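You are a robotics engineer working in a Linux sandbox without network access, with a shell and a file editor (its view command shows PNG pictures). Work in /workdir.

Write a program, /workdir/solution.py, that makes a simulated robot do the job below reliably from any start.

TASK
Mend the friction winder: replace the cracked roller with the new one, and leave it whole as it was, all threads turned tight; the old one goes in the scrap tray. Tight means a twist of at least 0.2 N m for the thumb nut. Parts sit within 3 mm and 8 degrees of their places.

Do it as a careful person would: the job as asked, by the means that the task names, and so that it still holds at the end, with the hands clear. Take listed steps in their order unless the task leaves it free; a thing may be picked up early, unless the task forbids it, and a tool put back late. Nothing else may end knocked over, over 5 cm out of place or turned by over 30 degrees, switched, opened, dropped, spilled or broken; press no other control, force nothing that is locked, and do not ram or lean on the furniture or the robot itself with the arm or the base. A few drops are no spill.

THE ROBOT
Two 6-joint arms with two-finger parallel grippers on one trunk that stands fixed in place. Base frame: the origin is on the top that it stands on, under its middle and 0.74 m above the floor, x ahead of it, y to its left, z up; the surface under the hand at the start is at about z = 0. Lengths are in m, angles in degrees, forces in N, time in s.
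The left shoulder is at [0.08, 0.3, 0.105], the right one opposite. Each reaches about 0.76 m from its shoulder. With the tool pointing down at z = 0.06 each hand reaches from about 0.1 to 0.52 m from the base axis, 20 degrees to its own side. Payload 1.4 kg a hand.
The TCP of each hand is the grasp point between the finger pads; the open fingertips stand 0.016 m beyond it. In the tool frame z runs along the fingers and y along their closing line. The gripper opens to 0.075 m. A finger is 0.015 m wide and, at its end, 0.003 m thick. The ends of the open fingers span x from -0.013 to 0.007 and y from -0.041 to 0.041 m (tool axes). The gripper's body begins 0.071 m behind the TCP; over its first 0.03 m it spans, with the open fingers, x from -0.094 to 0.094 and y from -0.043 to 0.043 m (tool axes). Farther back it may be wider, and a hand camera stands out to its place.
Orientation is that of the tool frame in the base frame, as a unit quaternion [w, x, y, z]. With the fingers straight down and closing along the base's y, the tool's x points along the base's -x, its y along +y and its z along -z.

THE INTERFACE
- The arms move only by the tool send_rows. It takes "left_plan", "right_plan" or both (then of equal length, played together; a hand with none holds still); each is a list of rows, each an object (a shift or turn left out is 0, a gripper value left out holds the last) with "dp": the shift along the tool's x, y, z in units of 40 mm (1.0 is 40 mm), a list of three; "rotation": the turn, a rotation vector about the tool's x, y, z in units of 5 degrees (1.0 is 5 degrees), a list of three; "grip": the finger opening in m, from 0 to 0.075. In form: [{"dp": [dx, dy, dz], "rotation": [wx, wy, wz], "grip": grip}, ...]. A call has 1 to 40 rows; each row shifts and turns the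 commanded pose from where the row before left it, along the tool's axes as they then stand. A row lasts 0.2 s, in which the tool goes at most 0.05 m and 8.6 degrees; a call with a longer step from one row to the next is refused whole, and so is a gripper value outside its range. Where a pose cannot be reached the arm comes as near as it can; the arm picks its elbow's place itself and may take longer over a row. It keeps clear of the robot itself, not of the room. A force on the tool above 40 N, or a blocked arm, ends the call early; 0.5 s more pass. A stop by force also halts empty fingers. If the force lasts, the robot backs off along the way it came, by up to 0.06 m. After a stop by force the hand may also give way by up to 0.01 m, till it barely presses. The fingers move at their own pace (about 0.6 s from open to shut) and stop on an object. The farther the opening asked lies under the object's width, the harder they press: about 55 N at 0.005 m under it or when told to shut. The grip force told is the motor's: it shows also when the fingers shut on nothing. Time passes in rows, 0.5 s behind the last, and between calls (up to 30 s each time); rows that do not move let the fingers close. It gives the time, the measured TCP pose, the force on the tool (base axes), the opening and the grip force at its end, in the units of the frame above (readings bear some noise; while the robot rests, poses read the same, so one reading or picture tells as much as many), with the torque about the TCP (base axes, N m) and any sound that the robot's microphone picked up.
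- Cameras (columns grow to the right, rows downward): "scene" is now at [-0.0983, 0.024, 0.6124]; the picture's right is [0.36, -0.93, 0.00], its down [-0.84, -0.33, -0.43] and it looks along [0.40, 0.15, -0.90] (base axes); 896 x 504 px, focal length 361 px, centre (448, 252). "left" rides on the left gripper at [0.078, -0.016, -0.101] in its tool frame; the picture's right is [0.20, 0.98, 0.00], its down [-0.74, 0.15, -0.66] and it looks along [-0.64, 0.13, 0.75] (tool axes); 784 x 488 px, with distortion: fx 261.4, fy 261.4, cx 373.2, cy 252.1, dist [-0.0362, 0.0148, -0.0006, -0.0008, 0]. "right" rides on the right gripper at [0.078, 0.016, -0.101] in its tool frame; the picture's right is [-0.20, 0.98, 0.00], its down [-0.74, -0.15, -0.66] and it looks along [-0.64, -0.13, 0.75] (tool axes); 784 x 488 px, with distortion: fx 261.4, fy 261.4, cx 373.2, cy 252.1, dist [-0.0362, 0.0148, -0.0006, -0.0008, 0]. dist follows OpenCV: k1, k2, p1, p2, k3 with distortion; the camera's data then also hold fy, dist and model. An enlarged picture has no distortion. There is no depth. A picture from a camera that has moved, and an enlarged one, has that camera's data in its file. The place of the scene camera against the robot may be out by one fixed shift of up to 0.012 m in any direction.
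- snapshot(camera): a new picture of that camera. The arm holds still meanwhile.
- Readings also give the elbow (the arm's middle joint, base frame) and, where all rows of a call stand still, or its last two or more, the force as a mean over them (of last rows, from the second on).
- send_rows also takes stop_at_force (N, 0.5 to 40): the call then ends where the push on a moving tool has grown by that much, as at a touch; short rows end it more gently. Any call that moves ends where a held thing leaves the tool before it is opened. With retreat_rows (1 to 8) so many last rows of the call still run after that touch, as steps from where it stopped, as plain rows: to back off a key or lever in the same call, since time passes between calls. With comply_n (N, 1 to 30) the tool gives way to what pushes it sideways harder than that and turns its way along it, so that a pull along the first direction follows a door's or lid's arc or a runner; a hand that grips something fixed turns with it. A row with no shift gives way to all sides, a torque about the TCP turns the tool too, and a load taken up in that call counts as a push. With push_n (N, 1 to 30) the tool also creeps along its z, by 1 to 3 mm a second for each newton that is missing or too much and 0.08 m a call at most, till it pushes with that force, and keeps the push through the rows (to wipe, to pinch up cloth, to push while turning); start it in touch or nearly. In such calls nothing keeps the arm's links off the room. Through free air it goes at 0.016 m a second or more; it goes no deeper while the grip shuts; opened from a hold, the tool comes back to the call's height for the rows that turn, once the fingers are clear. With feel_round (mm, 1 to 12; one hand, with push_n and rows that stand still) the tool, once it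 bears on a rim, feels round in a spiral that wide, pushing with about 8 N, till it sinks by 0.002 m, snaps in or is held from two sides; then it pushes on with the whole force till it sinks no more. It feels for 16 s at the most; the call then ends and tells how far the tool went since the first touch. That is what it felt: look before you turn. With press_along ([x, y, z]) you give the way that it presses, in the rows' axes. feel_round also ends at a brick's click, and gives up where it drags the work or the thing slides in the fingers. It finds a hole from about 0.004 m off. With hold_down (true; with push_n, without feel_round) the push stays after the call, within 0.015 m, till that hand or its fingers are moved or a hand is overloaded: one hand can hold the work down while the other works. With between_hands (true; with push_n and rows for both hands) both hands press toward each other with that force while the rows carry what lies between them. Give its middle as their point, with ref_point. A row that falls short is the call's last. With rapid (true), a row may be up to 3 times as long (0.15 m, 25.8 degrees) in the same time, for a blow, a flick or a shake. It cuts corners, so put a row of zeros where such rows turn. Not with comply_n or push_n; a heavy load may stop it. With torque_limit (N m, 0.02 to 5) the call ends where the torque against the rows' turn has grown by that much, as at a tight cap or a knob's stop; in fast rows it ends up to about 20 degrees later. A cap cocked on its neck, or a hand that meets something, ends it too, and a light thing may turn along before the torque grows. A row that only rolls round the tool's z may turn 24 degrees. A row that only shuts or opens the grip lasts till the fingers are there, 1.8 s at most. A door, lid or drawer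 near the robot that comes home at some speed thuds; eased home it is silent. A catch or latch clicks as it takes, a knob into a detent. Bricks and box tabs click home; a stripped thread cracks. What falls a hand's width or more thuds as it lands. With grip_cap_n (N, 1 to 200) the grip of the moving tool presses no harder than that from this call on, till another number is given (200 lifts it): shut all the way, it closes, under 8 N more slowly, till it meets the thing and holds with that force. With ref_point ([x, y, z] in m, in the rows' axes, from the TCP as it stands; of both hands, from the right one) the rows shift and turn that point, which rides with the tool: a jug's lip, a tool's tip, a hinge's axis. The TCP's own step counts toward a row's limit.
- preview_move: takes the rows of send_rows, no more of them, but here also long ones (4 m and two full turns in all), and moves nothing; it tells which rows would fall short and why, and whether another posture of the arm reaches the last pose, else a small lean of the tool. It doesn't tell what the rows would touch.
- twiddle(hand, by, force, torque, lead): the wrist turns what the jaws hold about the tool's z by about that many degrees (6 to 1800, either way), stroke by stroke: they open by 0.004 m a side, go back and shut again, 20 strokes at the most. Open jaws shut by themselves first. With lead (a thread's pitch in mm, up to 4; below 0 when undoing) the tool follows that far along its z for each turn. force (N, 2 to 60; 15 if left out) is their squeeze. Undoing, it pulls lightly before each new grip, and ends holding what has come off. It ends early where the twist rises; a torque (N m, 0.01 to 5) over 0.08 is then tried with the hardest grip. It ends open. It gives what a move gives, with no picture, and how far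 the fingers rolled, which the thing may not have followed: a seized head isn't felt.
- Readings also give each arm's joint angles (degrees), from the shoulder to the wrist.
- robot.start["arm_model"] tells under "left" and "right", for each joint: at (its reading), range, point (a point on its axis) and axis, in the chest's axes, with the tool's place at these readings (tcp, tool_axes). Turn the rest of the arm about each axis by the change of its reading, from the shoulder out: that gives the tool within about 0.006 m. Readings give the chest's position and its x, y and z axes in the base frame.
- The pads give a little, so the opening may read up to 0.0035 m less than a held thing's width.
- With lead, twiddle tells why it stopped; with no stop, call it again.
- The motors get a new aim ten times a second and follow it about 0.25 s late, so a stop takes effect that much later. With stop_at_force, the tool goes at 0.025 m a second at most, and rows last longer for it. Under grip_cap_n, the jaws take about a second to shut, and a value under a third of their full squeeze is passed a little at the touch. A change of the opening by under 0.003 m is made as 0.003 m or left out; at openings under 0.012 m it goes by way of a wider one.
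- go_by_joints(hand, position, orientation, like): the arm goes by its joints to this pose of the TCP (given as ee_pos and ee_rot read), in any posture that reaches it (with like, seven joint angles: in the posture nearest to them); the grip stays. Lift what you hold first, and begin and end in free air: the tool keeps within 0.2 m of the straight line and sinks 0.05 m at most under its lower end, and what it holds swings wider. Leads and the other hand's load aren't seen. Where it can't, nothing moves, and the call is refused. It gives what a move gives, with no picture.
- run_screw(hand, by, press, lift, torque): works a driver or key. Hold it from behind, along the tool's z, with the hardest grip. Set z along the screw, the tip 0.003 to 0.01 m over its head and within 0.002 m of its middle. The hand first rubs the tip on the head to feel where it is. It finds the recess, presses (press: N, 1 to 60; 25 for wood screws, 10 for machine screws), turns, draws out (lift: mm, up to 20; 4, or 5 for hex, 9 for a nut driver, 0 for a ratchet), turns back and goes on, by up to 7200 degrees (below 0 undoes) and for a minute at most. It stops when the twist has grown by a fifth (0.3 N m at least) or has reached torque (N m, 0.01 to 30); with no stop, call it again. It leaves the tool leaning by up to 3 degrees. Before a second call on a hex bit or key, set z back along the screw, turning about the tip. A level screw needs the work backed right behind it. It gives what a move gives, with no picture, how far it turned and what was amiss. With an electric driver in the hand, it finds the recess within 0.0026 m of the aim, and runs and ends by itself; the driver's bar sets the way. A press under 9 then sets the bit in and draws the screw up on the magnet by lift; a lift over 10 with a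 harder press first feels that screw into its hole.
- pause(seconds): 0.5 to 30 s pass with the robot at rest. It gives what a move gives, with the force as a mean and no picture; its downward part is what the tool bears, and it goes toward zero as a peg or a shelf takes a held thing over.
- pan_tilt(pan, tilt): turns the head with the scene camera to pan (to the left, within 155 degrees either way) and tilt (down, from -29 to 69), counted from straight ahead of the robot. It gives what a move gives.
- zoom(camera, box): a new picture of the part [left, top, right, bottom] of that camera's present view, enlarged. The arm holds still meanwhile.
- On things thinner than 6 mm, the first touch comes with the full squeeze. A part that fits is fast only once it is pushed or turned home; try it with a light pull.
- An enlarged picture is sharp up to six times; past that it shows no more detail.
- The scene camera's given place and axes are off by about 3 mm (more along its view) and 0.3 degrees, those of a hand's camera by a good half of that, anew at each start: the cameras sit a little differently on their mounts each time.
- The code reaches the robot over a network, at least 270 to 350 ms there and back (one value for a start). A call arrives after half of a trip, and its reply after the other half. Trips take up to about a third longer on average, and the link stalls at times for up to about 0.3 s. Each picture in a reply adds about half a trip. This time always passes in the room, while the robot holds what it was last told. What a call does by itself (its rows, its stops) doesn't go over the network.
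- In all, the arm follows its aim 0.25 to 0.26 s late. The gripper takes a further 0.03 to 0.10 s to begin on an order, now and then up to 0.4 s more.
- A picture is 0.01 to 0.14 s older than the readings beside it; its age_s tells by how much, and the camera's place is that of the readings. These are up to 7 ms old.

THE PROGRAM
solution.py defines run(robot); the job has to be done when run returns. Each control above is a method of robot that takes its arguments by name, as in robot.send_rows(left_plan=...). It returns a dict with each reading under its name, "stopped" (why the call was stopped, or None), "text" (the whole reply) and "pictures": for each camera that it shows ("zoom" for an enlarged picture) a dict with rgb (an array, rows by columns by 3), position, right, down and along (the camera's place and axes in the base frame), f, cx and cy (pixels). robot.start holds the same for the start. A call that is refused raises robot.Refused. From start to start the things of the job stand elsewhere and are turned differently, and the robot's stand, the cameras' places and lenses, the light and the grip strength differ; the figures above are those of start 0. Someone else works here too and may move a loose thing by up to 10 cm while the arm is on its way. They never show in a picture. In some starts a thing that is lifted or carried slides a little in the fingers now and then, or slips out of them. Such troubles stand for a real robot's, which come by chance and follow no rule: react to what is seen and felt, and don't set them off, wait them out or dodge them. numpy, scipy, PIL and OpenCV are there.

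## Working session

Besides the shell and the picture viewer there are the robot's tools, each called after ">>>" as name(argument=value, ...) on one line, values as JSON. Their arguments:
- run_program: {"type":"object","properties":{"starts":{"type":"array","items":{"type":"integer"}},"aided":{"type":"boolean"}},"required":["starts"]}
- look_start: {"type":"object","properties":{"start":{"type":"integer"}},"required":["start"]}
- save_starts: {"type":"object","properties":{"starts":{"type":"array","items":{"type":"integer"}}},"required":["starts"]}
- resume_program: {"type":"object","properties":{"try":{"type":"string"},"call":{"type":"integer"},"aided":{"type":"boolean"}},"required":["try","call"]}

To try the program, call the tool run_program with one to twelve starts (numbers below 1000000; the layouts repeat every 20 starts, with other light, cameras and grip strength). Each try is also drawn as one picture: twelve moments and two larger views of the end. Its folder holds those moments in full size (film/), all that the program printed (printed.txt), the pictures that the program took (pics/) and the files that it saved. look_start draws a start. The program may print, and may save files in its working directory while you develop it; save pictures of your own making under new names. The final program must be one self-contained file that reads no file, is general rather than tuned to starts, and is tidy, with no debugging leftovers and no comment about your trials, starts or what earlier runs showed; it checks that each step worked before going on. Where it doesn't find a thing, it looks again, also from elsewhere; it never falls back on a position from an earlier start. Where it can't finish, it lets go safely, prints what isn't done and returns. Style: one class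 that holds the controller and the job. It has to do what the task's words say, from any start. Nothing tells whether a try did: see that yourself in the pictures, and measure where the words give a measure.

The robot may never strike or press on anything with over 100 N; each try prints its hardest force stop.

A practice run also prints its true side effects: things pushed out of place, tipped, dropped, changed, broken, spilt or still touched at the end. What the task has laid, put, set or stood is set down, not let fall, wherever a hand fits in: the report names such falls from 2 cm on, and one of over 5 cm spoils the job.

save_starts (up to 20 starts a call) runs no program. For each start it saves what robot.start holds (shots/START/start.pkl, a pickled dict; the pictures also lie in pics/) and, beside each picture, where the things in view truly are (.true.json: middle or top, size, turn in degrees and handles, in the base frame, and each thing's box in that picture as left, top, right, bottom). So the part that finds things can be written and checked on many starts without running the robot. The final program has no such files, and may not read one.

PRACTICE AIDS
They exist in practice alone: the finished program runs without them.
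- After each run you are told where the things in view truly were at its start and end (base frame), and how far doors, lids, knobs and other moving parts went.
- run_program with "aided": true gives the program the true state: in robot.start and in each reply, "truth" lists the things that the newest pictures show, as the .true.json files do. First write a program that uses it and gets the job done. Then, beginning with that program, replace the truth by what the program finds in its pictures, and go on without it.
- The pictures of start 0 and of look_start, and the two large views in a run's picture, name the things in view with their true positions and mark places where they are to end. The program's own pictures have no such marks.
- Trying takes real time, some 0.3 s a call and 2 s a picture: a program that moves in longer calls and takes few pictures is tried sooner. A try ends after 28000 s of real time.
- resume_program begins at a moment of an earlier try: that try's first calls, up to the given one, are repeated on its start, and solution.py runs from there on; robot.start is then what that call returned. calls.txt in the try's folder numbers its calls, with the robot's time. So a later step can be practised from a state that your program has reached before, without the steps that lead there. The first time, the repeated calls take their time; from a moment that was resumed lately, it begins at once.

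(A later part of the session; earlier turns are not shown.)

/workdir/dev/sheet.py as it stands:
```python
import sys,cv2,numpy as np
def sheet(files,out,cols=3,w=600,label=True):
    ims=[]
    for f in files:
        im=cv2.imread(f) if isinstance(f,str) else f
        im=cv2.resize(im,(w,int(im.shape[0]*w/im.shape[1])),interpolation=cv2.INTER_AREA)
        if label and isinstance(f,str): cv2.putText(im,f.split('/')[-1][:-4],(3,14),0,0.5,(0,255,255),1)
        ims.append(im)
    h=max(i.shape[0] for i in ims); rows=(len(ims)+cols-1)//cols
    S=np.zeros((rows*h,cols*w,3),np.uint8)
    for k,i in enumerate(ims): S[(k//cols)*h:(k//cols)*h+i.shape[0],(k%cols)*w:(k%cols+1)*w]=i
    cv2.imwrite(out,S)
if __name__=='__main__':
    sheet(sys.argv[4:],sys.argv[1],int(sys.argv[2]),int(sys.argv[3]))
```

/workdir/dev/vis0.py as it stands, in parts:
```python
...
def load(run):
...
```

View /workdir/pics/s.png

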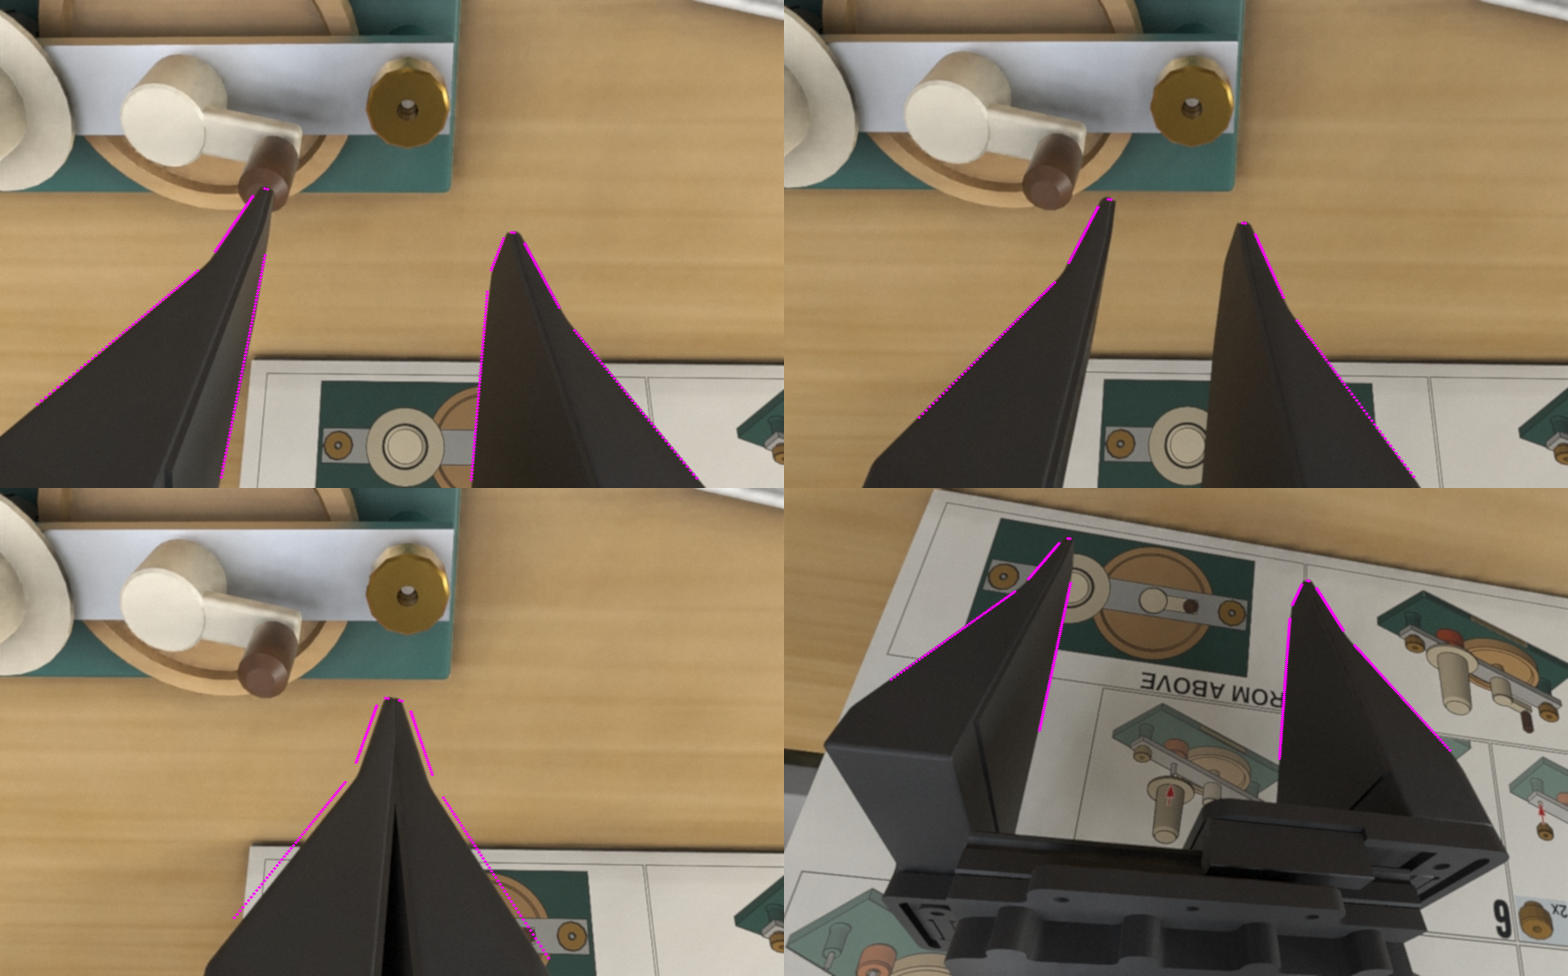

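```bash
mkdir -p /workdir/src; cd /workdir/src; cat > a_geom.py <<'EOF'
from types import SimpleNamespace

import cv2
import numpy as np
from numpy.linalg import inv, norm
from scipy.spatial import ConvexHull
from scipy.spatial.transform import Rotation

# ---------------------------------------------------------------- rigid poses


def pose(shift=(0, 0, 0), turn=(0, 0, 0)):
    """A 4 x 4 pose from a shift and a rotation vector."""
    matrix = np.eye(4)
    matrix[:3, :3] = cv2.Rodrigues(np.radians(np.asarray(turn, float)))[0]
    matrix[:3, 3] = shift
    return matrix


def frame(axes, origin):
    """The pose that has these (rounded) axes and this origin."""
    left, _, right = np.linalg.svd(np.transpose(axes))
    matrix = pose(origin)
    matrix[:3, :3] = left @ right
    return matrix


def twist(matrix):
    """The shift and the rotation vector of a pose, as six numbers."""
    return np.r_[matrix[:3, 3], Rotation.from_matrix(matrix[:3, :3]).as_rotvec(degrees=True)]


def offset(start, end):
    """The shift and the turn, in world axes, that lead from one pose to another."""
    return np.r_[end[:3, 3] - start[:3, 3], twist(end @ inv(start))[3:]]


def nudged(matrix, change):
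    """The pose shifted, and turned about its own origin, along the world's axes."""
    result = pose(turn=change[3:]) @ matrix
    result[:3, 3] = matrix[:3, 3] + change[:3]
    return result


def raised(matrix, height):
    return pose((0, 0, height)) @ matrix


def place(matrix, points):
    return np.asarray(points, float) @ matrix[:3, :3].T + matrix[:3, 3]


def heading(matrix):
    """The turn of a pose about the vertical, going by its y axis."""
    return np.degrees(np.arctan2(-matrix[0, 1], matrix[1, 1]))


def lean(matrix):
    """The angle between a pose's z axis and the vertical."""
    return np.degrees(np.arccos(np.clip(matrix[2, 2], -1, 1)))


def upright(position, yaw=0.0):
    return pose(position, (0, 0, yaw))


def downward(position, yaw, pitch=0.0):
    """A tool pose with the fingers down, looking along yaw, the tips tilted ahead by pitch."""
    return upright(position, yaw) @ pose(turn=(0, 180 - pitch, 0))


def wrapped(angle, period=360.0):
    return (angle + period / 2) % period - period / 2


# ---------------------------------------------------------------- shapes


def shape(*pieces):
    """Joins pieces to a shape: rings, lines and flanks show as edges, hulls hide things."""
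    joined = {key: [item for piece in pieces for item in piece.get(key, [])]
              for key in ("rings", "lines", "flanks", "hulls")}
    return SimpleNamespace(planes=[np.unique(ConvexHull(hull).equations.round(5), axis=0)
                                   for hull in joined["hulls"]],
                           corners=np.vstack(joined["hulls"]), **joined)


def turned(profile, y=0.0, rings=()):
    """A round piece from its (height, radius) profile, with the rings that show on it."""
    around = np.linspace(0, 2 * np.pi, 20, endpoint=False)
    steps = [(low, high) for low, high in zip(profile, profile[1:]) if high[0] > low[0]]
    return {"rings": [(y, z, radius) for z, radius in rings],
            "flanks": [(y, *low, *high) for low, high in steps],
            "hulls": [np.vstack([np.c_[radius * np.cos(around), y + radius * np.sin(around),
                                       np.full(20, z)] for z, radius in step]) for step in steps]}


def block(half_x, y_range, z_range, edges_at):
    """A box with its outline showing at the given heights."""
    outline = [(-half_x, y_range[0]), (half_x, y_range[0]), (half_x, y_range[1]), (-half_x, y_range[1])]
    return {"lines": [((*outline[i - 1], z), (*outline[i], z)) for z in edges_at for i in range(4)],
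            "hulls": [np.array([(*corner, z) for corner in outline for z in z_range], float)]}


def gripper_shape(width):
    """The fingers and the gripper's body at this opening, in tool axes."""
    pieces = [block(45, (-75, 75), (-100, -66), [])]
    pieces[0]["hulls"][0][:, 0] -= 40
    for side in (1, -1):
        def at(x, thickness, z):
            return np.array([x, side * (width / 2 + thickness), z])
        front, heel, back = at(7, 0, 16), at(-5.4, 0, 16), at(-41.6, 1.6, -25)
        tip, knee, root = at(7, 3.0, 16), at(7, 7.8, -10.9), at(7, 23.4, -48)
        pieces.append({"lines": [(a + 0.1 * (b - a), b + 0.1 * (a - b)) for a, b in
                                 ((front, heel), (heel, back), (tip, knee), (knee, root))] + [(front, tip)],
                       "hulls": [np.array([front, heel, tip, knee, at(-5.4, 3, 16), at(7, 1, -10.9),
                                           at(-29, 1, -10.9), at(-29, 7, -10.9)]),
                                 np.array([knee, at(7, 1, -10.9), at(-29, 1, -10.9), at(-29, 7, -10.9),
                                           at(7, 2, -68), at(7, 32, -68), at(-80, 2, -68), at(-80, 25, -68)])]})
    return shape(*pieces)


def edge_points(form, eye, spacing):
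    """Points on the edges of a shape as seen from eye, and the edges' directions there."""
    lines = [np.array(line, float) for line in form.lines]
    for y, z0, r0, z1, r1 in form.flanks:
        sight = (r0 + (r1 - r0) * (eye[2] - z0) / (z1 - z0)) / np.hypot(eye[0], eye[1] - y)
        if abs(sight) < 1:
            for angle in np.arctan2(eye[1] - y, eye[0]) + np.array([1, -1]) * np.arccos(sight):
                lines.append(np.array([(r * np.cos(angle), y + r * np.sin(angle), z)
                                       for z, r in ((z0, r0), (z1, r1))]))
    points, ways = [], []
    for start, end in lines:
        count = max(1, int(norm(end - start) / spacing))
        points.append(start + np.outer((np.arange(count) + 0.5) / count, end - start))
        ways.append(np.tile((end - start) / norm(end - start), (count, 1)))
    for y, z, radius in form.rings:
        angle = np.linspace(0, 2 * np.pi, max(16, int(2 * np.pi * radius / spacing)), endpoint=False)
        points.append(np.c_[radius * np.cos(angle), y + radius * np.sin(angle), np.full(len(angle), z)])
        ways.append(np.c_[-np.sin(angle), np.cos(angle), 0 * angle])
    return np.vstack(points), np.vstack(ways)


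def hidden(things, eye, points):
    """Which of the points one of the things hides from eye."""
    result = np.zeros(len(points), bool)
    for thing in things:
        local = place(inv(thing.pose), points)
        rays = place(inv(thing.pose), eye) - local
        for planes in thing.shape.planes:
            depth = -(local @ planes[:, :3].T + planes[:, 3] + getattr(thing, "margin", 0.15))
            rate = rays @ planes[:, :3].T
            crossing = depth / np.where(np.abs(rate) < 1e-9, 1e-9, rate)
            result |= (np.where(rate < 0, crossing, 0).max(1).clip(0)
                       < np.where(rate >= 0, crossing, 1).min(1).clip(None, 1))
    return result


# ---------------------------------------------------------------- pictures


def pixels(view, points):
    """Where world points lie in the picture."""
    local = (np.asarray(points, float) - view.pose[:3, 3]) @ view.pose[:3, :3]
    return local[..., :2] / np.maximum(local[..., 2:], 1.0) * view.f + view.centre


def on_level(view, spots, height):
    """The world points at this height that lie at these pixels."""
    spots = np.atleast_2d(spots)
    rays = np.c_[(spots - view.centre) / view.f, np.ones(len(spots))] @ view.pose[:3, :3].T
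    return view.pose[:3, 3] + rays * (height - view.pose[2, 3]) / np.minimum(rays[:, 2:], -0.05)


def in_picture(view, spots, border=5):
    return np.all((spots >= border) & (spots < np.array(view.size) - border), axis=-1)


def visible_edges(view, things, others, spacing):
    """The world points and directions of the things' edges that show in the picture."""
    eye = view.pose[:3, 3]
    found = [(thing.pose, *edge_points(thing.shape, place(inv(thing.pose), eye), spacing)) for thing in things]
    points = np.vstack([place(at, local) for at, local, _ in found])
    ways = np.vstack([way @ at[:3, :3].T for at, _, way in found])
    shown = in_picture(view, pixels(view, points))
    shown[shown] = ~hidden(things + others, eye, points[shown])
    return points[shown], ways[shown]


def edge_normals(view, points, ways):
    along = pixels(view, points + 0.1 * ways) - pixels(view, points)
    return along[..., ::-1] * (1, -1) / (norm(along, axis=-1, keepdims=True) + 1e-9)


def edge_offsets(view, spots, normals, blur):
    """How far along each normal the picture's edge lies, and how sure that is (0 to 1)."""
    steps = np.arange(-int(3 * blur) - 2, int(3 * blur) + 2.1, 0.5)
    grid = spots[:, None] + steps[None, :, None] * normals[:, None]
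    along = (normals[:, ::-1] * (1, -1))[:, None]
    profile = sum(cv2.remap(view.smooth, (grid + side * along).astype(np.float32), None, cv2.INTER_LINEAR,
                            borderMode=cv2.BORDER_REPLICATE) for side in (-1.5, 0, 1.5)) / 3
    slope = norm(profile[:, 2:] - profile[:, :-2], axis=2)
    before, middle, after = slope[:, :-2], slope[:, 1:-1], slope[:, 2:]
    distance = steps[2:-2] + 0.25 * (before - after) / np.minimum(before - 2 * middle + after, -1e-6)
    peak = (middle > before) & (middle >= after) & (middle > 3.5)
    weight = peak * np.minimum(middle / 14, 1) * np.exp(-0.5 * (distance / blur) ** 2)
    total = weight.sum(1)
    return (weight * distance).sum(1) / (total + 1e-9), np.minimum(total, 1)


def align(view, things, others, pivot, spread, start=None, blurs=(5, 3.5, 2.5, 1.7, 1.2, 1, 1), spacing=1.5):
    """Moves the things as one till their edges lie on the picture's.

    spread is how far they may shift along and turn about the pivot's axes. Returns that
    motion in the world, the share of the edges that was found, and the number of edge points.
    """
    change = np.zeros(6) if start is None else np.array(start, float)
    for stage, blur in enumerate(blurs):
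        if stage % 2 == 0:
            motion = pivot @ pose(change[:3], change[3:]) @ inv(pivot)
            moved = [SimpleNamespace(shape=thing.shape, pose=motion @ thing.pose) for thing in things]
            points, ways = visible_edges(view, moved, others, spacing)
            if len(points) < 12:
                return SimpleNamespace(motion=np.eye(4), change=change, score=0.0, count=0)
            back = inv(motion @ pivot)
            local, ways = place(back, points), ways @ back[:3, :3].T
        for _ in range(2):
            at = pivot @ pose(change[:3], change[3:])
            spots = pixels(view, place(at, local))
            normals = edge_normals(view, place(at, local), ways @ at[:3, :3].T)
            error, sure = edge_offsets(view, spots, normals, blur)
            trials = [pivot @ pose(tried[:3], tried[3:]) for tried in change + 0.01 * np.eye(6)]
            slopes = np.array([((pixels(view, place(trial, local)) - spots) * normals).sum(1) / 0.01
                               for trial in trials])
            weighted = slopes * sure / (1.5 * blur) ** 2
            prior = 1 / np.square(spread)
            change += np.linalg.solve(weighted @ slopes.T + np.diag(prior), weighted @ error - prior * change)
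    return SimpleNamespace(motion=pivot @ pose(change[:3], change[3:]) @ inv(pivot), change=change,
                           score=float(sure.mean()), count=len(sure))


def edge_maps(view, blur):
    """For eight edge directions: how near each pixel is to such an edge (0 to 1)."""
    across, down = (cv2.Sobel(view.smooth, cv2.CV_32F, *order) / 8 for order in ((1, 0), (0, 1)))
    whole = np.sqrt((across ** 2 + down ** 2).sum(2))
    maps = []
    for angle in np.arange(8) * np.pi / 8:
        slope = norm(across * np.float32(np.cos(angle)) + down * np.float32(np.sin(angle)), axis=2)
        strength = np.clip((slope - 3) / 10, 0, 1) * (slope > 0.92 * whole)
        maps.append(cv2.GaussianBlur(cv2.dilate(strength, np.ones((blur, blur))), (0, 0), blur / 3))
    return np.array(maps)


def search(view, things, others, pivot, spread, blur=7, draws=12000, keep=6):
    """Like align, but tries many starts first, for things whose place is only roughly known."""
    points, ways = visible_edges(view, things, others, 1.5)
    if len(points) < 12:
        return align(view, things, others, pivot, spread)
    random = np.random.default_rng(0)
    chosen = random.permutation(len(points))[:140]
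    local = place(inv(pivot), points[chosen])
    ends = place(inv(pivot), points[chosen] + 0.1 * ways[chosen])
    maps = edge_maps(view, blur)

    def scores(changes):
        turns = Rotation.from_rotvec(changes[:, 3:], degrees=True).as_matrix().transpose(0, 2, 1)
        spots, next_spots = (pixels(view, place(pivot, source @ turns + changes[:, None, :3]))
                             for source in (local, ends))
        along = next_spots - spots
        direction = np.rint(np.arctan2(-along[..., 0], along[..., 1]) * 8 / np.pi).astype(int) % 8
        index = np.clip(np.rint(spots).astype(int), 0, np.array(view.size) - 1)
        return (maps[direction, index[..., 1], index[..., 0]] * in_picture(view, spots)).mean(1)

    changes = random.normal(size=(draws, 6)) * spread
    merit = np.concatenate([scores(batch) for batch in np.array_split(changes, 1 + draws // 3000)])
    best = changes[np.argsort(-merit)[:60]]
    for scale in (0.2, 0.12, 0.07, 0.04):
        trials = best[:, None] + random.normal(size=(len(best), 50, 6)) * spread * scale
        trials[:, 0] = best
        merit = scores(trials.reshape(-1, 6)).reshape(len(best), 50)
        best = trials[np.arange(len(best)), merit.argmax(1)]
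    fits = [align(view, things, others, pivot, spread, start, blurs=(3.5, 2.5, 1.7, 1.2, 1))
            for start in best[np.argsort(-merit.max(1))[:keep]]]
    most = max(fit.count for fit in fits)
    return max(fits, key=lambda fit: fit.score * min(1.0, fit.count / (0.8 * most + 1)))

EOF
cat > b_parts.py <<'EOF'
STUD_Y, SHAFT_Y, PIN_Y = 102.0, 30.0, -43.5
BASE = shape(block(57.6, (-119.4, 119.4), (0, 12.4), [12.4]),
             *[turned([(12, 9), (40, 9), (40, 3), (58, 3)], y) for y in (STUD_Y, -STUD_Y)],
             turned([(12, 4), (64, 4)], PIN_Y))
WHEEL = shape(turned([(0, 55), (17, 55), (17, 7), (52, 7)], rings=[(17, 55), (17, 47.8)]))
BAR = shape(block(15, (-116, 116), (0, 8), [0, 8]))
NUT = shape(turned([(0, 9), (5, 9), (5, 12.8), (15, 12.8), (16, 12)], rings=[(16, 12), (16, 2.9)]))
CONE = shape(turned([(0, 34), (3.8, 34), (3.8, 20), (71, 18), (74, 15)], rings=[(3.8, 34), (74, 15)]))
CRANK = shape(turned([(0, 13), (25.3, 13)], rings=[(25.3, 12.9)]), block(7, (12, 41), (18, 25), []),
              turned([(25, 6.5), (50, 6.5), (53, 4.1)], 34.3, rings=[(53, 4.1)]))
ROLLER = shape(turned([(0, 18), (20.5, 18), (22, 16.5)], rings=[(22, 16.5), (22, 7), (22, 4.5), (0, 18)]))
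SEATS = {"base": (BASE, (0, 0, 0)), "wheel": (WHEEL, (0, SHAFT_Y, 14)), "old roller": (ROLLER, (0, PIN_Y, 14)),
         "bar": (BAR, (0, 0, 40)), "crank-end nut": (NUT, (0, STUD_Y, 48)), "cone-end nut": (NUT, (0, -STUD_Y, 48)),
         "crank": (CRANK, (0, SHAFT_Y, 50)), "cone": (CONE, (0, PIN_Y, 49))}

EOF
cat > c_ctl.py <<'EOF'
JOINTS = [0, 1, 3, 4, 5, 6]
ERROR_SPREAD = np.r_[[1.5, 1.5, 1.5, 3, 3, 3], [12, 12, 10, 0.8, 0.8, 1], [1.5, 1.5, 1.5, 0.3, 0.3, 0.3]]
PLAY_SPREAD = np.array([0.1, 0.1, 0.1, 0.2, 0.2, 0.2])


class Mender:
    def __init__(self, robot):
        self.robot = robot
        self.hands = {name: self.new_hand(name) for name in ("left", "right")}
        self.hand = self.hands["left"]
        self.read(robot.start)
        for hand in self.hands.values():
            hand.command = hand.reading
        self.parts = {}
        self.held = None
        self.head_error = np.eye(4)

    # ------------------------------------------------------------ the arms' model

    def new_hand(self, name):
        start = self.robot.start
        model, chest = start["arm_model"][name], 1000 * np.array(start["chest position"])
        axes = np.array(model["axis"])[JOINTS]
        tool = frame(model["tool_axes"], chest + 1000 * np.array(model["tcp"]))
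        camera = self.camera_pose(start["pictures"][name])
        mount = inv(frame(model["tool_axes"], 1000 * np.array(start[name + "_ee_pos"]))) @ camera
        return SimpleNamespace(
            name=name, zero=np.array(model["at"])[JOINTS], limits=np.array(model["range"])[JOINTS].T,
            points=chest + 1000 * np.array(model["point"])[JOINTS], axes=axes / norm(axes, axis=1)[:, None],
            tool=tool, stated_mount=mount, mount=mount, errors=np.zeros(24),
            doubt=np.diag(np.r_[ERROR_SPREAD, PLAY_SPREAD] ** 2), seen_at=None)

    @staticmethod
    def camera_pose(picture):
        return frame([picture["right"], picture["down"], picture["along"]], 1000 * np.array(picture["position"]))

    def chain(self, angles):
        """The tool's pose at these joint angles, and how it moves with each of them."""
        hand, matrix, points, axes = self.hand, np.eye(4), [], []
        for point, axis, angle in zip(hand.points, hand.axes, angles - hand.zero):
            points.append(place(matrix, point))
            axes.append(matrix[:3, :3] @ axis)
            joint = pose(turn=axis * angle)
            joint[:3, 3] = point - joint[:3, :3] @ point
            matrix = matrix @ joint
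        matrix = matrix @ hand.tool
        return matrix, np.c_[np.radians(np.cross(axes, matrix[:3, 3] - np.array(points))), axes].T

    def solve(self, target, guess=None):
        """The joint angles that put the model's tool at target."""
        if guess is None:
            reach = target[:2, 3] - self.hand.points[0, :2]
            bearing = np.degrees(np.arctan2(reach[1], reach[0]))
            roll = wrapped(heading(target) - bearing)
            guess = np.array([bearing * self.hand.axes[0, 2], 5, 105, 70, 90, roll * self.hand.axes[5, 2]])
        angles = np.array(guess, float)
        for _ in range(30):
            matrix, slopes = self.chain(angles)
            error = offset(matrix, target)
            if norm(error) < 0.01:
                return angles
            step = np.linalg.solve(slopes.T @ slopes + 1e-4 * np.eye(6), slopes.T @ error)
            angles += step * min(1.0, 20 / np.abs(step).max())
        return None

    def true_pose(self, reading=None, errors=None):
        """Where the tool truly is when it reads so."""
        hand = self.hand
        errors = hand.errors if errors is None else errors
        angles = hand.angles if reading is None else self.solve(reading, hand.angles)
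        reading = hand.reading if reading is None else reading
        bent = self.chain(angles + errors[:6] + errors[18:])[0] @ inv(self.chain(angles)[0]) @ reading
        foot = pose(hand.points[0])
        return foot @ pose(errors[6:9], errors[9:12]) @ inv(foot) @ bent @ pose(errors[12:15], errors[15:18])

    def angles_for(self, target, guess=None):
        """The joint readings at which the tool is truly at target, or None."""
        hand = self.hand
        errors, foot = hand.errors, pose(hand.points[0])
        angles = self.solve(foot @ inv(pose(errors[6:9], errors[9:12])) @ inv(foot) @ target
                            @ inv(pose(errors[12:15], errors[15:18])), guess)
        return None if angles is None else angles - errors[:6] - errors[18:]

    def room(self, target):
        """By how many degrees the joints stay off their ends with the tool at target."""
        angles = self.angles_for(target)
        return -90.0 if angles is None else min((angles - self.hand.limits[0]).min(),
                                                (self.hand.limits[1] - angles).min())

    def learn(self, reading, seen):
        """Updates the arm's errors from a true tool pose that the hand's camera gave."""
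        hand = self.hand
        if hand.seen_at is not None:
            kept = np.r_[np.ones(18), np.full(6, np.exp(-0.2 - np.abs(hand.angles - hand.seen_at).max() / 30))]
            hand.errors = hand.errors * kept
            hand.doubt = hand.doubt * np.outer(kept, kept) + np.diag(np.r_[np.zeros(18), PLAY_SPREAD ** 2] * (1 - kept ** 2))
        hand.seen_at = hand.angles
        noise = np.diag(np.array([0.1, 0.1, 0.1, 0.06, 0.06, 0.06]) ** 2)
        errors = hand.errors
        for _ in range(3):
            expected = self.true_pose(reading, errors)
            slopes = np.array([offset(expected, self.true_pose(reading, tried)) / 0.01
                               for tried in errors + 0.01 * np.eye(24)]).T
            gain = hand.doubt @ slopes.T @ inv(slopes @ hand.doubt @ slopes.T + noise)
            errors = hand.errors + gain @ (offset(expected, seen) + slopes @ (errors - hand.errors))
        hand.errors, hand.doubt = errors, hand.doubt - gain @ slopes @ hand.doubt

    # ------------------------------------------------------------ moving

    def read(self, reply):
        for name, hand in self.hands.items():
            w, x, y, z = reply[name + "_ee_rot"]
            hand.reading = pose(1000 * np.array(reply[name + "_ee_pos"]),
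                                Rotation.from_quat([x, y, z, w]).as_rotvec(degrees=True))
            hand.angles = np.array(reply[name + "_joint angles"])[JOINTS]
            hand.width = 1000 * reply[name + "_gripper_width"]
            hand.force = np.array(reply[name + "_ft_force"])
            hand.torque = np.array(reply[name + "_wrist_torque"])
        self.reply = reply
        return reply

    def send(self, commands, grip=None, **options):
        """Leads the commanded pose through these poses, one row each. Returns why it stopped early."""
        hand = self.hand
        for first in range(0, len(commands), 40):
            rows = []
            for command in commands[first:first + 40]:
                step = twist(inv(hand.command) @ command)
                rows.append({"dp": (step[:3] / 40).tolist(), "rotation": (step[3:] / 5).tolist()})
                hand.command = command
            if grip is not None:
                rows[0]["grip"] = float(np.clip(grip, 0, 75)) / 1000
            reply = self.read(self.robot.send_rows(**{hand.name + "_plan": rows}, **options))
            if reply["stopped"] or "out of reach" in reply["text"]:
                hand.command = hand.reading
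                return reply["stopped"] or "out of reach"
        return None

    def line(self, start, end, stride=25.0, swing=6.0):
        """Poses from start to end, at most so far apart."""
        change = offset(start, end)
        count = int(np.ceil(max(norm(change[:3]) / stride, norm(change[3:]) / swing, 1e-6)))
        return [nudged(start, change * i / count) for i in range(1, count + 1)]

    def reading_for(self, target):
        return self.chain(self.angles_for(target))[0]

    def move(self, *targets, stride=25.0, grip=None, **options):
        """Takes the tool along straight lines through these true poses."""
        commands = [self.hand.command]
        for target in targets:
            commands += self.line(commands[-1], self.reading_for(target), stride)
        return self.send(commands[1:], grip, **options)

    def grip(self, width, **options):
        return self.send([self.hand.command] * 3, width, **options)

    # ------------------------------------------------------------ seeing

    def picture(self, camera, points=None, margin=10):
        """An enlarged picture that shows these world points."""
        whole = self.robot.start["pictures"][camera]
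        size = whole["rgb"].shape[1::-1]
        box = [0, 0, *size]
        if points is not None:
            at = self.head_error @ self.head if camera == "scene" else self.true_pose() @ self.hand.mount
            spots = pixels(SimpleNamespace(pose=at, f=whole["f"], centre=(whole["cx"], whole["cy"])), points)
            low = np.clip(spots.min(0) - margin, 0, np.array(size) - 80)
            box = [int(value) for value in (*low, *np.clip(spots.max(0) + margin, low + 80, size))]
        shot = self.robot.zoom(camera=camera, box=box)["pictures"]["zoom"]
        view = SimpleNamespace(rgb=shot["rgb"], size=shot["rgb"].shape[1::-1], f=shot["f"],
                               centre=np.array([shot["cx"], shot["cy"]]),
                               smooth=cv2.GaussianBlur(shot["rgb"].astype(np.float32), (0, 0), 0.8))
        if camera == "scene":
            view.pose = self.head_error @ self.camera_pose(shot)
        else:
            view.reading = self.camera_pose(shot) @ inv(self.hand.stated_mount)
            view.pose = self.true_pose(view.reading) @ self.hand.mount
        return view

    def gripper(self, view):
        return SimpleNamespace(shape=gripper_shape(self.hand.width), pose=view.pose @ inv(self.hand.mount), margin=0.15)

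    def find_fingers(self):
        """Measures where the hand's camera sits against the fingers."""
        hand = self.hand
        view = self.picture(hand.name, place(self.true_pose(), gripper_shape(hand.width).hulls[1]).tolist()
                            + place(self.true_pose(), gripper_shape(hand.width).hulls[3]).tolist(), 35)
        fingers = self.gripper(view)
        fit = search(view, [fingers], [], fingers.pose, np.array([2.5, 2.5, 2.5, 0.1, 0.1, 0.1]), draws=2000)
        hand.mount = inv(pose(fit.change[:3], fit.change[3:])) @ hand.mount
        return fit

    def take_bearings(self, rough=False, also=()):
        """Looks at the winder with the hand's camera and corrects the arm's model by it."""
        fixed = [part for part in self.parts.values() if part.state == "seated"]
        view = self.picture(self.hand.name, np.vstack([place(part.pose, part.shape.corners) for part in fixed] + list(also)),
                            40 if rough else 8)
        tool = view.pose @ inv(self.hand.mount)
        others = [self.gripper(view)] + [part for part in self.parts.values() if part.state == "loose"]
        others[0].margin = -1.0
        if self.held:
            self.held.pose = tool @ self.held.in_hand
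            others.append(self.held)
        if rough:
            fit = search(view, fixed, others, tool, np.array([9, 9, 7, 3, 3, 3.0]), blur=9, draws=30000)
        else:
            fit = align(view, fixed, others, tool, np.array([2, 2, 2, 0.7, 0.7, 0.7]))
        view.pose = inv(fit.motion) @ view.pose
        view.fit = fit
        if fit.score > 0.4:
            self.learn(view.reading, inv(fit.motion) @ tool)
        return view

    def seat_parts(self, winder):
        self.winder = winder
        for name, (form, seat) in SEATS.items():
            self.parts[name] = SimpleNamespace(name=name, shape=form, pose=winder @ pose(seat), seat=winder @ pose(seat), state="seated")

EOF
cat > z_dev.py <<'EOF'

# ======== development only
import pickle, os, time
np.set_printoptions(precision=2, suppress=True, linewidth=200)
class Counter:
    def __init__(s, robot): s._r = robot; s.n = 0; s.start = robot.start; s.Refused = robot.Refused; s.truth = robot.start.get('truth')
    def __getattr__(s, name):
        f = getattr(s._r, name)
        def g(**kw):
            r = f(**kw); s.n += 1
            if r.get('truth'): s.truth = r['truth']
            return r
        return g
class Dev(Mender):
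    def __init__(s, robot):
        s.views = []; s.tag = ''
        super().__init__(Counter(robot))
    def picture(s, camera, *a, **k):
        v = super().picture(camera, *a, **k); v.index = len(s.views); v.camera = camera
        cv2.imwrite('v%03d.png' % v.index, v.rgb[:, :, ::-1])
        s.views.append((v, dict(tag=s.tag, call=s.robot.n, width=s.hand.width, mount=s.hand.mount, angles=s.hand.angles, pose0=v.pose, truth=s.robot.truth, held=s.held and s.held.name,
                                parts={n: (p.state, p.pose, getattr(p, 'in_hand', None)) for n, p in s.parts.items()})))
        if len(s.views) > 6:
            o = s.views[-7][0]; o.rgb = o.smooth = None
        return v
    def dump(s):
        pickle.dump([dict(d, **{k: x for k, x in vars(v).items() if k not in ('rgb', 'smooth')}) for v, d in s.views], open('views.pkl', 'wb'))
    def checkpoint(s, name):
        st = {k: v for k, v in vars(s).items() if k not in ('robot', 'views')}
        pickle.dump((st, s.robot.start, s.robot.n), open('cp_%s.pkl' % name, 'wb')); print('CHECKPOINT', name, s.robot.n); s.dump()
    @classmethod
    def restore(cls, robot, path):
        st, start, n = pickle.load(open(path, 'rb')); s = cls.__new__(cls); vars(s).update(st); s.views = []
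        s.robot = Counter(robot); s.robot.start = start; s.robot.n = n
        return s
    def true(s, name):
        t = s.robot.truth; t = t['things'] if isinstance(t, dict) else t
        return [(np.array(o['centre']) * 1000, o['yaw'], o['tilt']) for o in t if o['name'] == name]
    def show(s, tag=''):
        h = s.hand; t = s.true_pose()
        print(tag, 't', s.reply['clock'], 'true', t[:3, 3], 'yaw %.1f lean %.1f' % (heading(t), 180 - lean(t)), 'lag', offset(h.reading, h.command), 'F', h.force, 'T', h.torque, 'w %.1f' % h.width, s.reply[h.name + '_finger_force'], s.reply['stopped'] or '', s.extra())
    def extra(s):
        return [l for l in s.reply['text'].split('\n') if not l.startswith(('clock', 'left_', 'right_', 'chest', 'head', 'left joints allow', 'right joints allow'))] or ''
    def bear(s, rough=False, **k):
        v = s.take_bearings(rough, **k); print('  bear v%d score %.2f n %d' % (v.index, v.fit.score, v.fit.count), v.fit.change); return v
EOF
cat > ../dev/x1.py <<'EOF'
def run(robot):
    m=Dev(robot)
    try: body(m)
    finally: m.dump()
def body(m):
    c=m.true('winder base')[0][0]; m.seat_parts(upright((c[0],c[1],0)))
    W=lambda *p: place(m.winder,p)
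    m.move(downward((300,290,145),-20),grip=50); m.show()
    f=m.find_fingers(); print('fingers',f.change,f.score)
    m.move(downward(W(0,90,150),-30)); m.bear(True); m.bear()
    for P,yaw in((W(0,30,158),-80),(W(0,-43.5,158),-20)):
        m.move(downward(P,yaw)); m.bear()
    m.checkpoint('cal')
    def take(name,z,yaw,w,hover,y=0):
        p=m.parts[name]; g=downward(place(p.pose,(0,y,z)),yaw)
        m.move(raised(g,hover),grip=w); m.bear(); m.move(raised(g,5),stride=10); m.bear(); m.move(g,stride=3); m.show('at '+name)
        m.grip(0); m.show('gripped'); m.bear()
        p.in_hand=inv(m.true_pose())@p.pose; p.state='held'; m.held=p
        for i in range(1,9):
            m.move(raised(g,3*i),stride=3); m.show('lift %d'%(3*i))
        m.bear()
    def park(xy,yaw,h):
        p=m.held; t=m.true_pose(); g=downward((*xy,t[2,3]),yaw); m.move(g); m.bear()
        z=(g@p.in_hand)[2,3]; g=raised(g,-z)
        m.move(raised(g,6),stride=12)
        for dz in(3,0,-2,-4,-6,-8):
            m.move(raised(g,dz),stride=2); m.show('set %d'%dz)
        m.move(raised(g,-1)); m.grip(m.hand.width+20); p.pose=g@p.in_hand; p.state='loose'; m.held=None
        m.move(raised(g,h),stride=15); m.bear(); print(p.pose[:3,3], m.true('yarn cone'), m.true('winder crank'))
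    take('cone',62,-45,62,40); park((150,60),-60,80)
    m.move(downward(W(0,30,140),-90))
    take('crank',24,-90,46,45); park((150,150),-90,80)
    m.checkpoint('open')
EOF
cd ..; cat > dev/mk.sh <<'EOF'
#!/bin/bash
cd /workdir; cat src/[a-y]_*.py src/z_dev.py dev/$1.py > solution.py; cat src/[a-y]_*.py src/z_dev.py > dev/core.py; python3 -m py_compile solution.py
EOF
chmod +x dev/mk.sh; dev/mk.sh x1
```

```text
(no output)
```

>>> run_program(starts=[0], aided=true)

```text
start 0: the program ran to its end; ended at 119 s after 68 calls; force stops 8, the hardest at 44 N; side effects: winder base was pushed out of place; picture: runs/008_start0/film.png
truly, at the start (base frame, m): drive wheel middle [0.27, 0.17, 0.04], turned -90.0 degrees; new roller middle [0.205, 0.355, 0.015], turned -102.0 degrees; bridge bar middle [0.27, 0.14, 0.044], turned -90.0 degrees; thumb nut middle [0.27, 0.242, 0.056], turned -90.0 degrees; thumb nut middle [0.27, 0.038, 0.056], turned -90.0 degrees; winder crank middle [0.27, 0.184, 0.077], turned -90.0 degrees; yarn cone middle [0.27, 0.096, 0.086], turned -90.0 degrees; winder scrap top [0.236, -0.122, 0.004], turned -67.0 degrees; yellow t-shirt middle [0.428, -0.386, 0.032], its own corners (two of the hem, then the upper outer ends) [[0.349, -0.39, 0.001], [0.421, -0.382, 0.001], [0.477, -0.484, 0.001], [0.373, -0.309, 0.001]], the middle of its top edge [0.512, -0.408, 0.005], 20% lying open; leaflet middle [0.53, 0.368, 0.133], turned -90.0 degrees; winder base middle [0.27, 0.14, 0.032], turned -90.0 degrees; spares tray middle [0.205, 0.355, 0.006], turned -102.0 degrees; scrap tray middle [0.236, -0.122, 0.014], turned -67.0 degrees
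truly, at the end (base frame, m): drive wheel middle [0.189, 0.155, 0.04], turned -95.0 degrees; new roller middle [0.205, 0.355, 0.015], turned -102.0 degrees; bridge bar middle [0.196, 0.125, 0.044], turned -75.0 degrees; thumb nut middle [0.171, 0.224, 0.056], turned -75.0 degrees; thumb nut middle [0.222, 0.027, 0.056], turned -75.0 degrees; winder crank middle [0.19, 0.169, 0.077], turned -95.0 degrees; yarn cone middle [0.121, 0.051, 0.037], turned -106.0 degrees; cracked roller middle [0.207, 0.083, 0.025], turned -75.0 degrees; winder scrap top [0.236, -0.122, 0.004], turned -67.0 degrees; winder base middle [0.196, 0.126, 0.032], turned -75.0 degrees; yellow t-shirt middle [0.428, -0.386, 0.032], its own corners (two of the hem, then the upper outer ends) [[0.349, -0.39, 0.001], [0.421, -0.382, 0.001], [0.477, -0.484, 0.001], [0.373, -0.309, 0.001]], the middle of its top edge [0.512, -0.408, 0.005], 20% lying open; spares tray middle [0.205, 0.355, 0.006], turned -102.0 degrees; scrap tray middle [0.236, -0.122, 0.014], turned -67.0 degrees; leaflet middle [0.53, 0.368, 0.133], turned -90.0 degrees
41 N (the readings are from after the stop); the commanded pose is now the measured one ['stops so far: 3, the hardest at 43 N', 'stopped in row 29 (left hand): the force on the tool passed its limit at 41 N (the readings are from after the stop); the commanded pose is now the measured one']
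set -2 t 94.5 true [184.64 154.1   77.66] yaw -93.1 lean 10.7 lag [ 0.  0.  0.  0.  0. -0.] F [1.6 0.3 4.9] T [0.2  0.95 0.07] w 26.7 55.1 stopped in row 28 (left hand): the force on the tool passed its limit at 40 N (the readings are from after the stop); the commanded pose is now the measured one ['stops so far: 4, the hardest at 43 N', 'stopped in row 28 (left hand): the force on the tool passed its limit at 40 N (the readings are from after the stop); the commanded pose is now the measured one']
set -4 t 100.8 true [185.05 154.4   76.75] yaw -93.5 lean 10.7 lag [ 0.  0.  0.  0.  0. -0.] F [2.7 1.  4.2] T [0.04 0.96 0.05] w 26.7 54.9 stopped in row 28 (left hand): the force on the tool passed its limit at 41 N (the readings are from after the stop); the commanded pose is now the measured one ['stops so far: 5, the hardest at 43 N', 'stopped in row 28 (left hand): the force on the tool passed its limit at 41 N (the readings are from after the stop); the commanded pose is now the measured one']
set -6 t 107.0 true [184.85 154.12  75.84] yaw -93.6 lean 10.7 lag [0. 0. 0. 0. 0. 0.] F [2.5 0.4 4.4] T [0.08 0.96 0.07] w 26.7 55.2 stopped in row 27 (left hand): the force on the tool passed its limit at 41 N (the readings are from after the stop); the commanded pose is now the measured one ['stops so far: 6, the hardest at 43 N', 'stopped in row 27 (left hand): the force on the tool passed its limit at 41 N (the readings are from after the stop); the commanded pose is now the measured one']
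set -8 t 113.4 true [184.93 153.92  75.03] yaw -93.7 lean 10.7 lag [ 0.  0.  0.  0.  0. -0.] F [2.8 0.6 3.9] T [0.16 0.81 0.04] w 27.0 55.8 stopped in row 28 (left hand): the force on the tool passed its limit at 41 N (the readings are from after the stop); the commanded pose is now the measured one ['stops so far: 7, the hardest at 43 N', 'stopped in row 28 (left hand): the force on the tool passed its limit at 41 N (the readings are from after the stop); the commanded pose is now the measured one']
  bear v16 score 0.05 n 1105 [-0.24 -2.21 -0.57  0.15  0.5   0.44]
[150.23 149.48   0.  ] [(array([121.,  51.,  37.]), -106.0, 0)] [(array([190., 169.,  77.]), -95.0, 0)]
CHECKPOINT open 68
```

```bash
cd /workdir; d=$(ls -d runs/* | tail -1); head -c 5500 $d/printed.txt
```

```text
 t 1.7 true [300.6 289.1 144.3] yaw -19.7 lean 0.2 lag [-0.6   0.9   0.7   0.23 -0.04 -0.3 ] F [ 2.4  0.6 -0.3] T [ 0.03 -0.03 -0.02] w 50.0 0.0  
fingers [-1.66 -1.    0.24 -0.06 -0.01  0.01] 0.8908897652394511
  bear v1 score 0.85 n 1503 [ 1.65  0.12 -0.39 -2.06  0.02 -1.68]
  bear v2 score 0.83 n 1501 [-0.01  0.07  0.05  0.01 -0.06  0.  ]
  bear v3 score 0.86 n 1360 [ 0.32  0.51 -0.82 -0.18 -0.25  0.12]
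  bear v4 score 0.85 n 1483 [ 1.75 -2.22  0.09  0.44 -0.1  -0.08]
CHECKPOINT cal 9
  bear v5 score 0.81 n 1360 [ 0.12 -0.08  0.12 -0.02 -0.12  0.05]
  bear v6 score 0.81 n 1267 [-0.03  0.53 -0.2   0.02 -0.11 -0.1 ]
at cone t 20.8 true [270.48  97.62 110.28] yaw -44.8 lean 0.4 lag [-0.49 -1.13  0.73 -0.33 -0.26 -0.22] F [ 4.6 -3.6  2.8] T [0.04 0.04 0.  ] w 62.1 0.0  
gripped t 22.4 true [269.8   97.43 109.71] yaw -44.7 lean 0.4 lag [ 0.21 -0.93  1.33 -0.01 -0.39 -0.32] F [ 1.4 -0.9  1.8] T [ 0.1   0.09 -0.04] w 36.5 54.9  
  bear v7 score 0.81 n 1223 [ 0.17  0.32 -0.21 -0.06 -0.05 -0.04]
lift 3 t 24.4 true [268.88  96.97 109.79] yaw -44.8 lean 0.5 lag [ 1.14 -0.5   4.24 -0.13 -0.51 -0.19] F [-1.   0.4 -3.4] T [-0.02  0.04 -0.01] w 36.5 54.5  
lift 6 t 25.5 true [269.17  97.56 109.8 ] yaw -44.7 lean 0.8 lag [ 0.85 -1.09  7.24 -0.22 -0.72 -0.3 ] F [-2.3  3.6 -6.7] T [-0.18 -0.18  0.01] w 36.5 54.9  
lift 9 t 26.5 true [269.06  97.87 110.22] yaw -44.7 lean 0.8 lag [ 0.96 -1.38  9.84 -0.22 -0.72 -0.3 ] F [-3.   2.3 -9.2] T [-0.1  -0.07  0.02] w 36.5 54.8  
lift 12 t 27.8 true [269.38  97.87 110.11] yaw -44.8 lean 1.1 lag [ 0.67 -1.37 12.94 -0.56 -0.96 -0.2 ] F [ -6.8   5.1 -12.9] T [-0.31 -0.24  0.  ] w 36.5 55.2  
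lift 15 t 29.0 true [269.29  97.47 110.31] yaw -44.8 lean 1.6 lag [ 0.78 -0.96 15.74 -0.83 -1.34 -0.2 ] F [ -2.2   3.4 -13. ] T [-0.12 -0.1  -0.01] w 36.5 55.3  
lift 18 t 30.3 true [269.34  97.94 121.11] yaw -44.7 lean 0.6 lag [ 0.7  -1.46  7.94 -0.17 -0.62 -0.29] F [-2.3  2.4 -3.3] T [-0.03  0.    0.  ] w 36.5 55.1  ['heard: pop']
lift 21 t 31.5 true [271.13  96.75 128.38] yaw -44.7 lean 0.4 lag [-1.09 -0.25  3.64  0.21 -0.28 -0.33] F [-0.8 -0.1 -2.3] T [-0.07 -0.03  0.01] w 36.5 55.2  
lift 24 t 32.8 true [270.12  96.74 130.09] yaw -44.8 lean 0.3 lag [-0.08 -0.24  4.94  0.06 -0.34 -0.18] F [-0.6 -0.3 -1.6] T [-0.03 -0.03  0.  ] w 36.5 54.8  
  bear v8 score 0.83 n 1059 [ 0.17 -0.23 -0.05 -0.08  0.08 -0.07]
  bear v9 score 0.79 n 1226 [-1.06 -0.51 -0.29 -0.06 -0.09  0.01]
set 3 t 39.6 true [150.94  60.64  65.17] yaw -60.1 lean 0.2 lag [-0.94 -0.69 -1.65  0.07 -0.2   0.1 ] F [1.3 0.1 1.1] T [-0.01  0.04  0.01] w 36.5 55.6  
set 0 t 40.8 true [150.44  61.16  62.08] yaw -60.1 lean 0.2 lag [-0.46 -1.21 -1.55  0.07 -0.2   0.1 ] F [ 0.4 -0.1  0.4] T [ 0.04  0.01 -0.05] w 36.5 55.1  
set -2 t 41.9 true [150.45  60.58  61.28] yaw -60.1 lean 0.3 lag [-0.48 -0.62 -2.75  0.17 -0.26  0.11] F [ 0.4 -0.4  1.3] T [ 0.04  0.03 -0.01] w 36.5 54.6  
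set -4 t 42.9 true [150.25  60.48  61.17] yaw -60.1 lean 0.3 lag [-0.29 -0.53 -4.65  0.17 -0.26  0.11] F [0.3 0.4 1.9] T [0.08 0.02 0.  ] w 36.5 55.0  
set -6 t 44.0 true [150.45  60.48  61.07] yaw -60.1 lean 0.3 lag [-0.5  -0.55 -6.54  0.17 -0.26  0.11] F [ 0.4 -0.7  3.2] T [0.07 0.04 0.01] w 36.5 55.3  
set -8 t 45.0 true [150.25  60.38  60.96] yaw -60.1 lean 0.3 lag [-0.32 -0.46 -8.44  0.17 -0.26  0.11] F [ 1.6 -1.   3.9] T [ 0.13  0.08 -0.02] w 36.5 55.3  
  bear v10 score 0.79 n 1241 [-0.22  0.02  0.07 -0.01  0.08 -0.1 ]
[150.6   59.25   0.  ] [(array([152.,  60.,  37.]), -106.0, 0)] [(array([270., 184.,  77.]), -90.0, 0)]
  bear v11 score 0.89 n 1446 [ 0.65  0.5   0.77  0.01  0.   -0.06]
  bear v12 score 0.86 n 1313 [-0.16  0.18 -0.18 -0.04 -0.08 -0.02]
at crank t 58.9 true [269.32 170.23  76.  ] yaw -90.2 lean 0.3 lag [ 0.66 -0.26 -1.98  0.08 -0.27  0.16] F [0.3 0.3 1.4] T [-0.02  0.02  0.01] w 45.6 0.0  
gripped t 60.6 true [269.73 170.44  75.59] yaw -90.2 lean 0.1 lag [ 0.26 -0.46 -1.58  0.08 -0.11  0.16] F [-0.9  0.3  1. ] T [0. 0. 0.] w 25.1 55.0  
  bear v13 score 0.81 n 1021 [-0.13 -0.07  0.28  0.03  0.01 -0.04]
lift 3 t 62.4 true [269.6  170.66  75.94] yaw -90.2 lean 0.1 lag [ 0.41 -0.69  1.06  0.09 -0.08  0.19] F [-1.4 -0.2 -0.7] T [-0.02  0.01 -0.01] w 25.1 55.2  
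lift 6 t 63.4 true [269.67 171.14  77.15] yaw -90.0 lean 0.2 lag [ 0.33 -1.18  2.85  0.01 -0.16  0.02] F [-0.6  0.4 -3.1] T [ 0.   -0.04  0.  ] w 25.1 55.0  
lift 9 t 64.5 true [269.36 171.05  79.96] yaw -90.0 lean 0.2 lag [ 0.66 -1.08  3.05 -0.07 -0.24  0.02] F [ 0.1 -1.  -2.1] T [ 0.02 -0.01  0.  ] w 25.1 55.2  
lift 12 t 65.5 true [269.45 170.95  82.47] yaw -90.1 lean 0.3 lag [ 0.58 -0.97  3.55 -0.15 -0.32  0.1 ] F [-0.5 -0.5 -1.9] T [ 0.02 -0.04 -0.01] w 25.1 54.7  
lift 15 t 66.6 true [269.4  170.64  85.68] yaw -90.1 lean 0.3 lag [ 0.61 -0.67  3.34 -0.15 -0.32  0.1 ] F [ 1.7 -1.9 -0.9] T [ 0.   -0.02  0.01] w 25.1 55.3  
lift 18 t 67.6 true [269.3  171.03  86.07] yaw -90.0 lean 0.5 lag [ 0.73 -1.07  5.94 -0.23 -0.41  0.02] F [-0.3  0.9 -4.3] T [-0.06 -0.07 -0.04] w 25.1 54.9  
lift 21 t 68.7 true [269.1  171.43  86.38] yaw -90.0 lean 0.6 lag [ 0.96 -1.46  8.64 -0.23 -0.57  0.02] F [-2.7  2.8 -8.5] T [-0.02 -0.05  0.01] w 25.1 55.2  
lift 24 t 69.7 true [269.09 171.04  86.48] yaw -90.0 lean 0.9 lag [ 0.99 -1.06 11.54 -0.46 -0.81  0.01] F [-1.3  1.2 -8.7] T [-0.2  -0.14 -0.02] w 25.1 55.6  
  bear v14 score 0.67 n 947 [ 0.59 -1.12 -0.68  0.25  0.11  0.08]
  bear v15 score 0.05 n 1054 [ 0.81  0.8  -2.61 -0.01  0.59  0.64]
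set 3 t 81.5 true [184.54 153.81  80.78] yaw -92.4 lean 10.7
```

```bash
cd /workdir/runs/008_start0; python3 ../../dev/sheet.py /workdir/pics/s.png 2 784 v007.png v008.png v011.png v013.png v014.png v015.png
```

```text
(no output)
```

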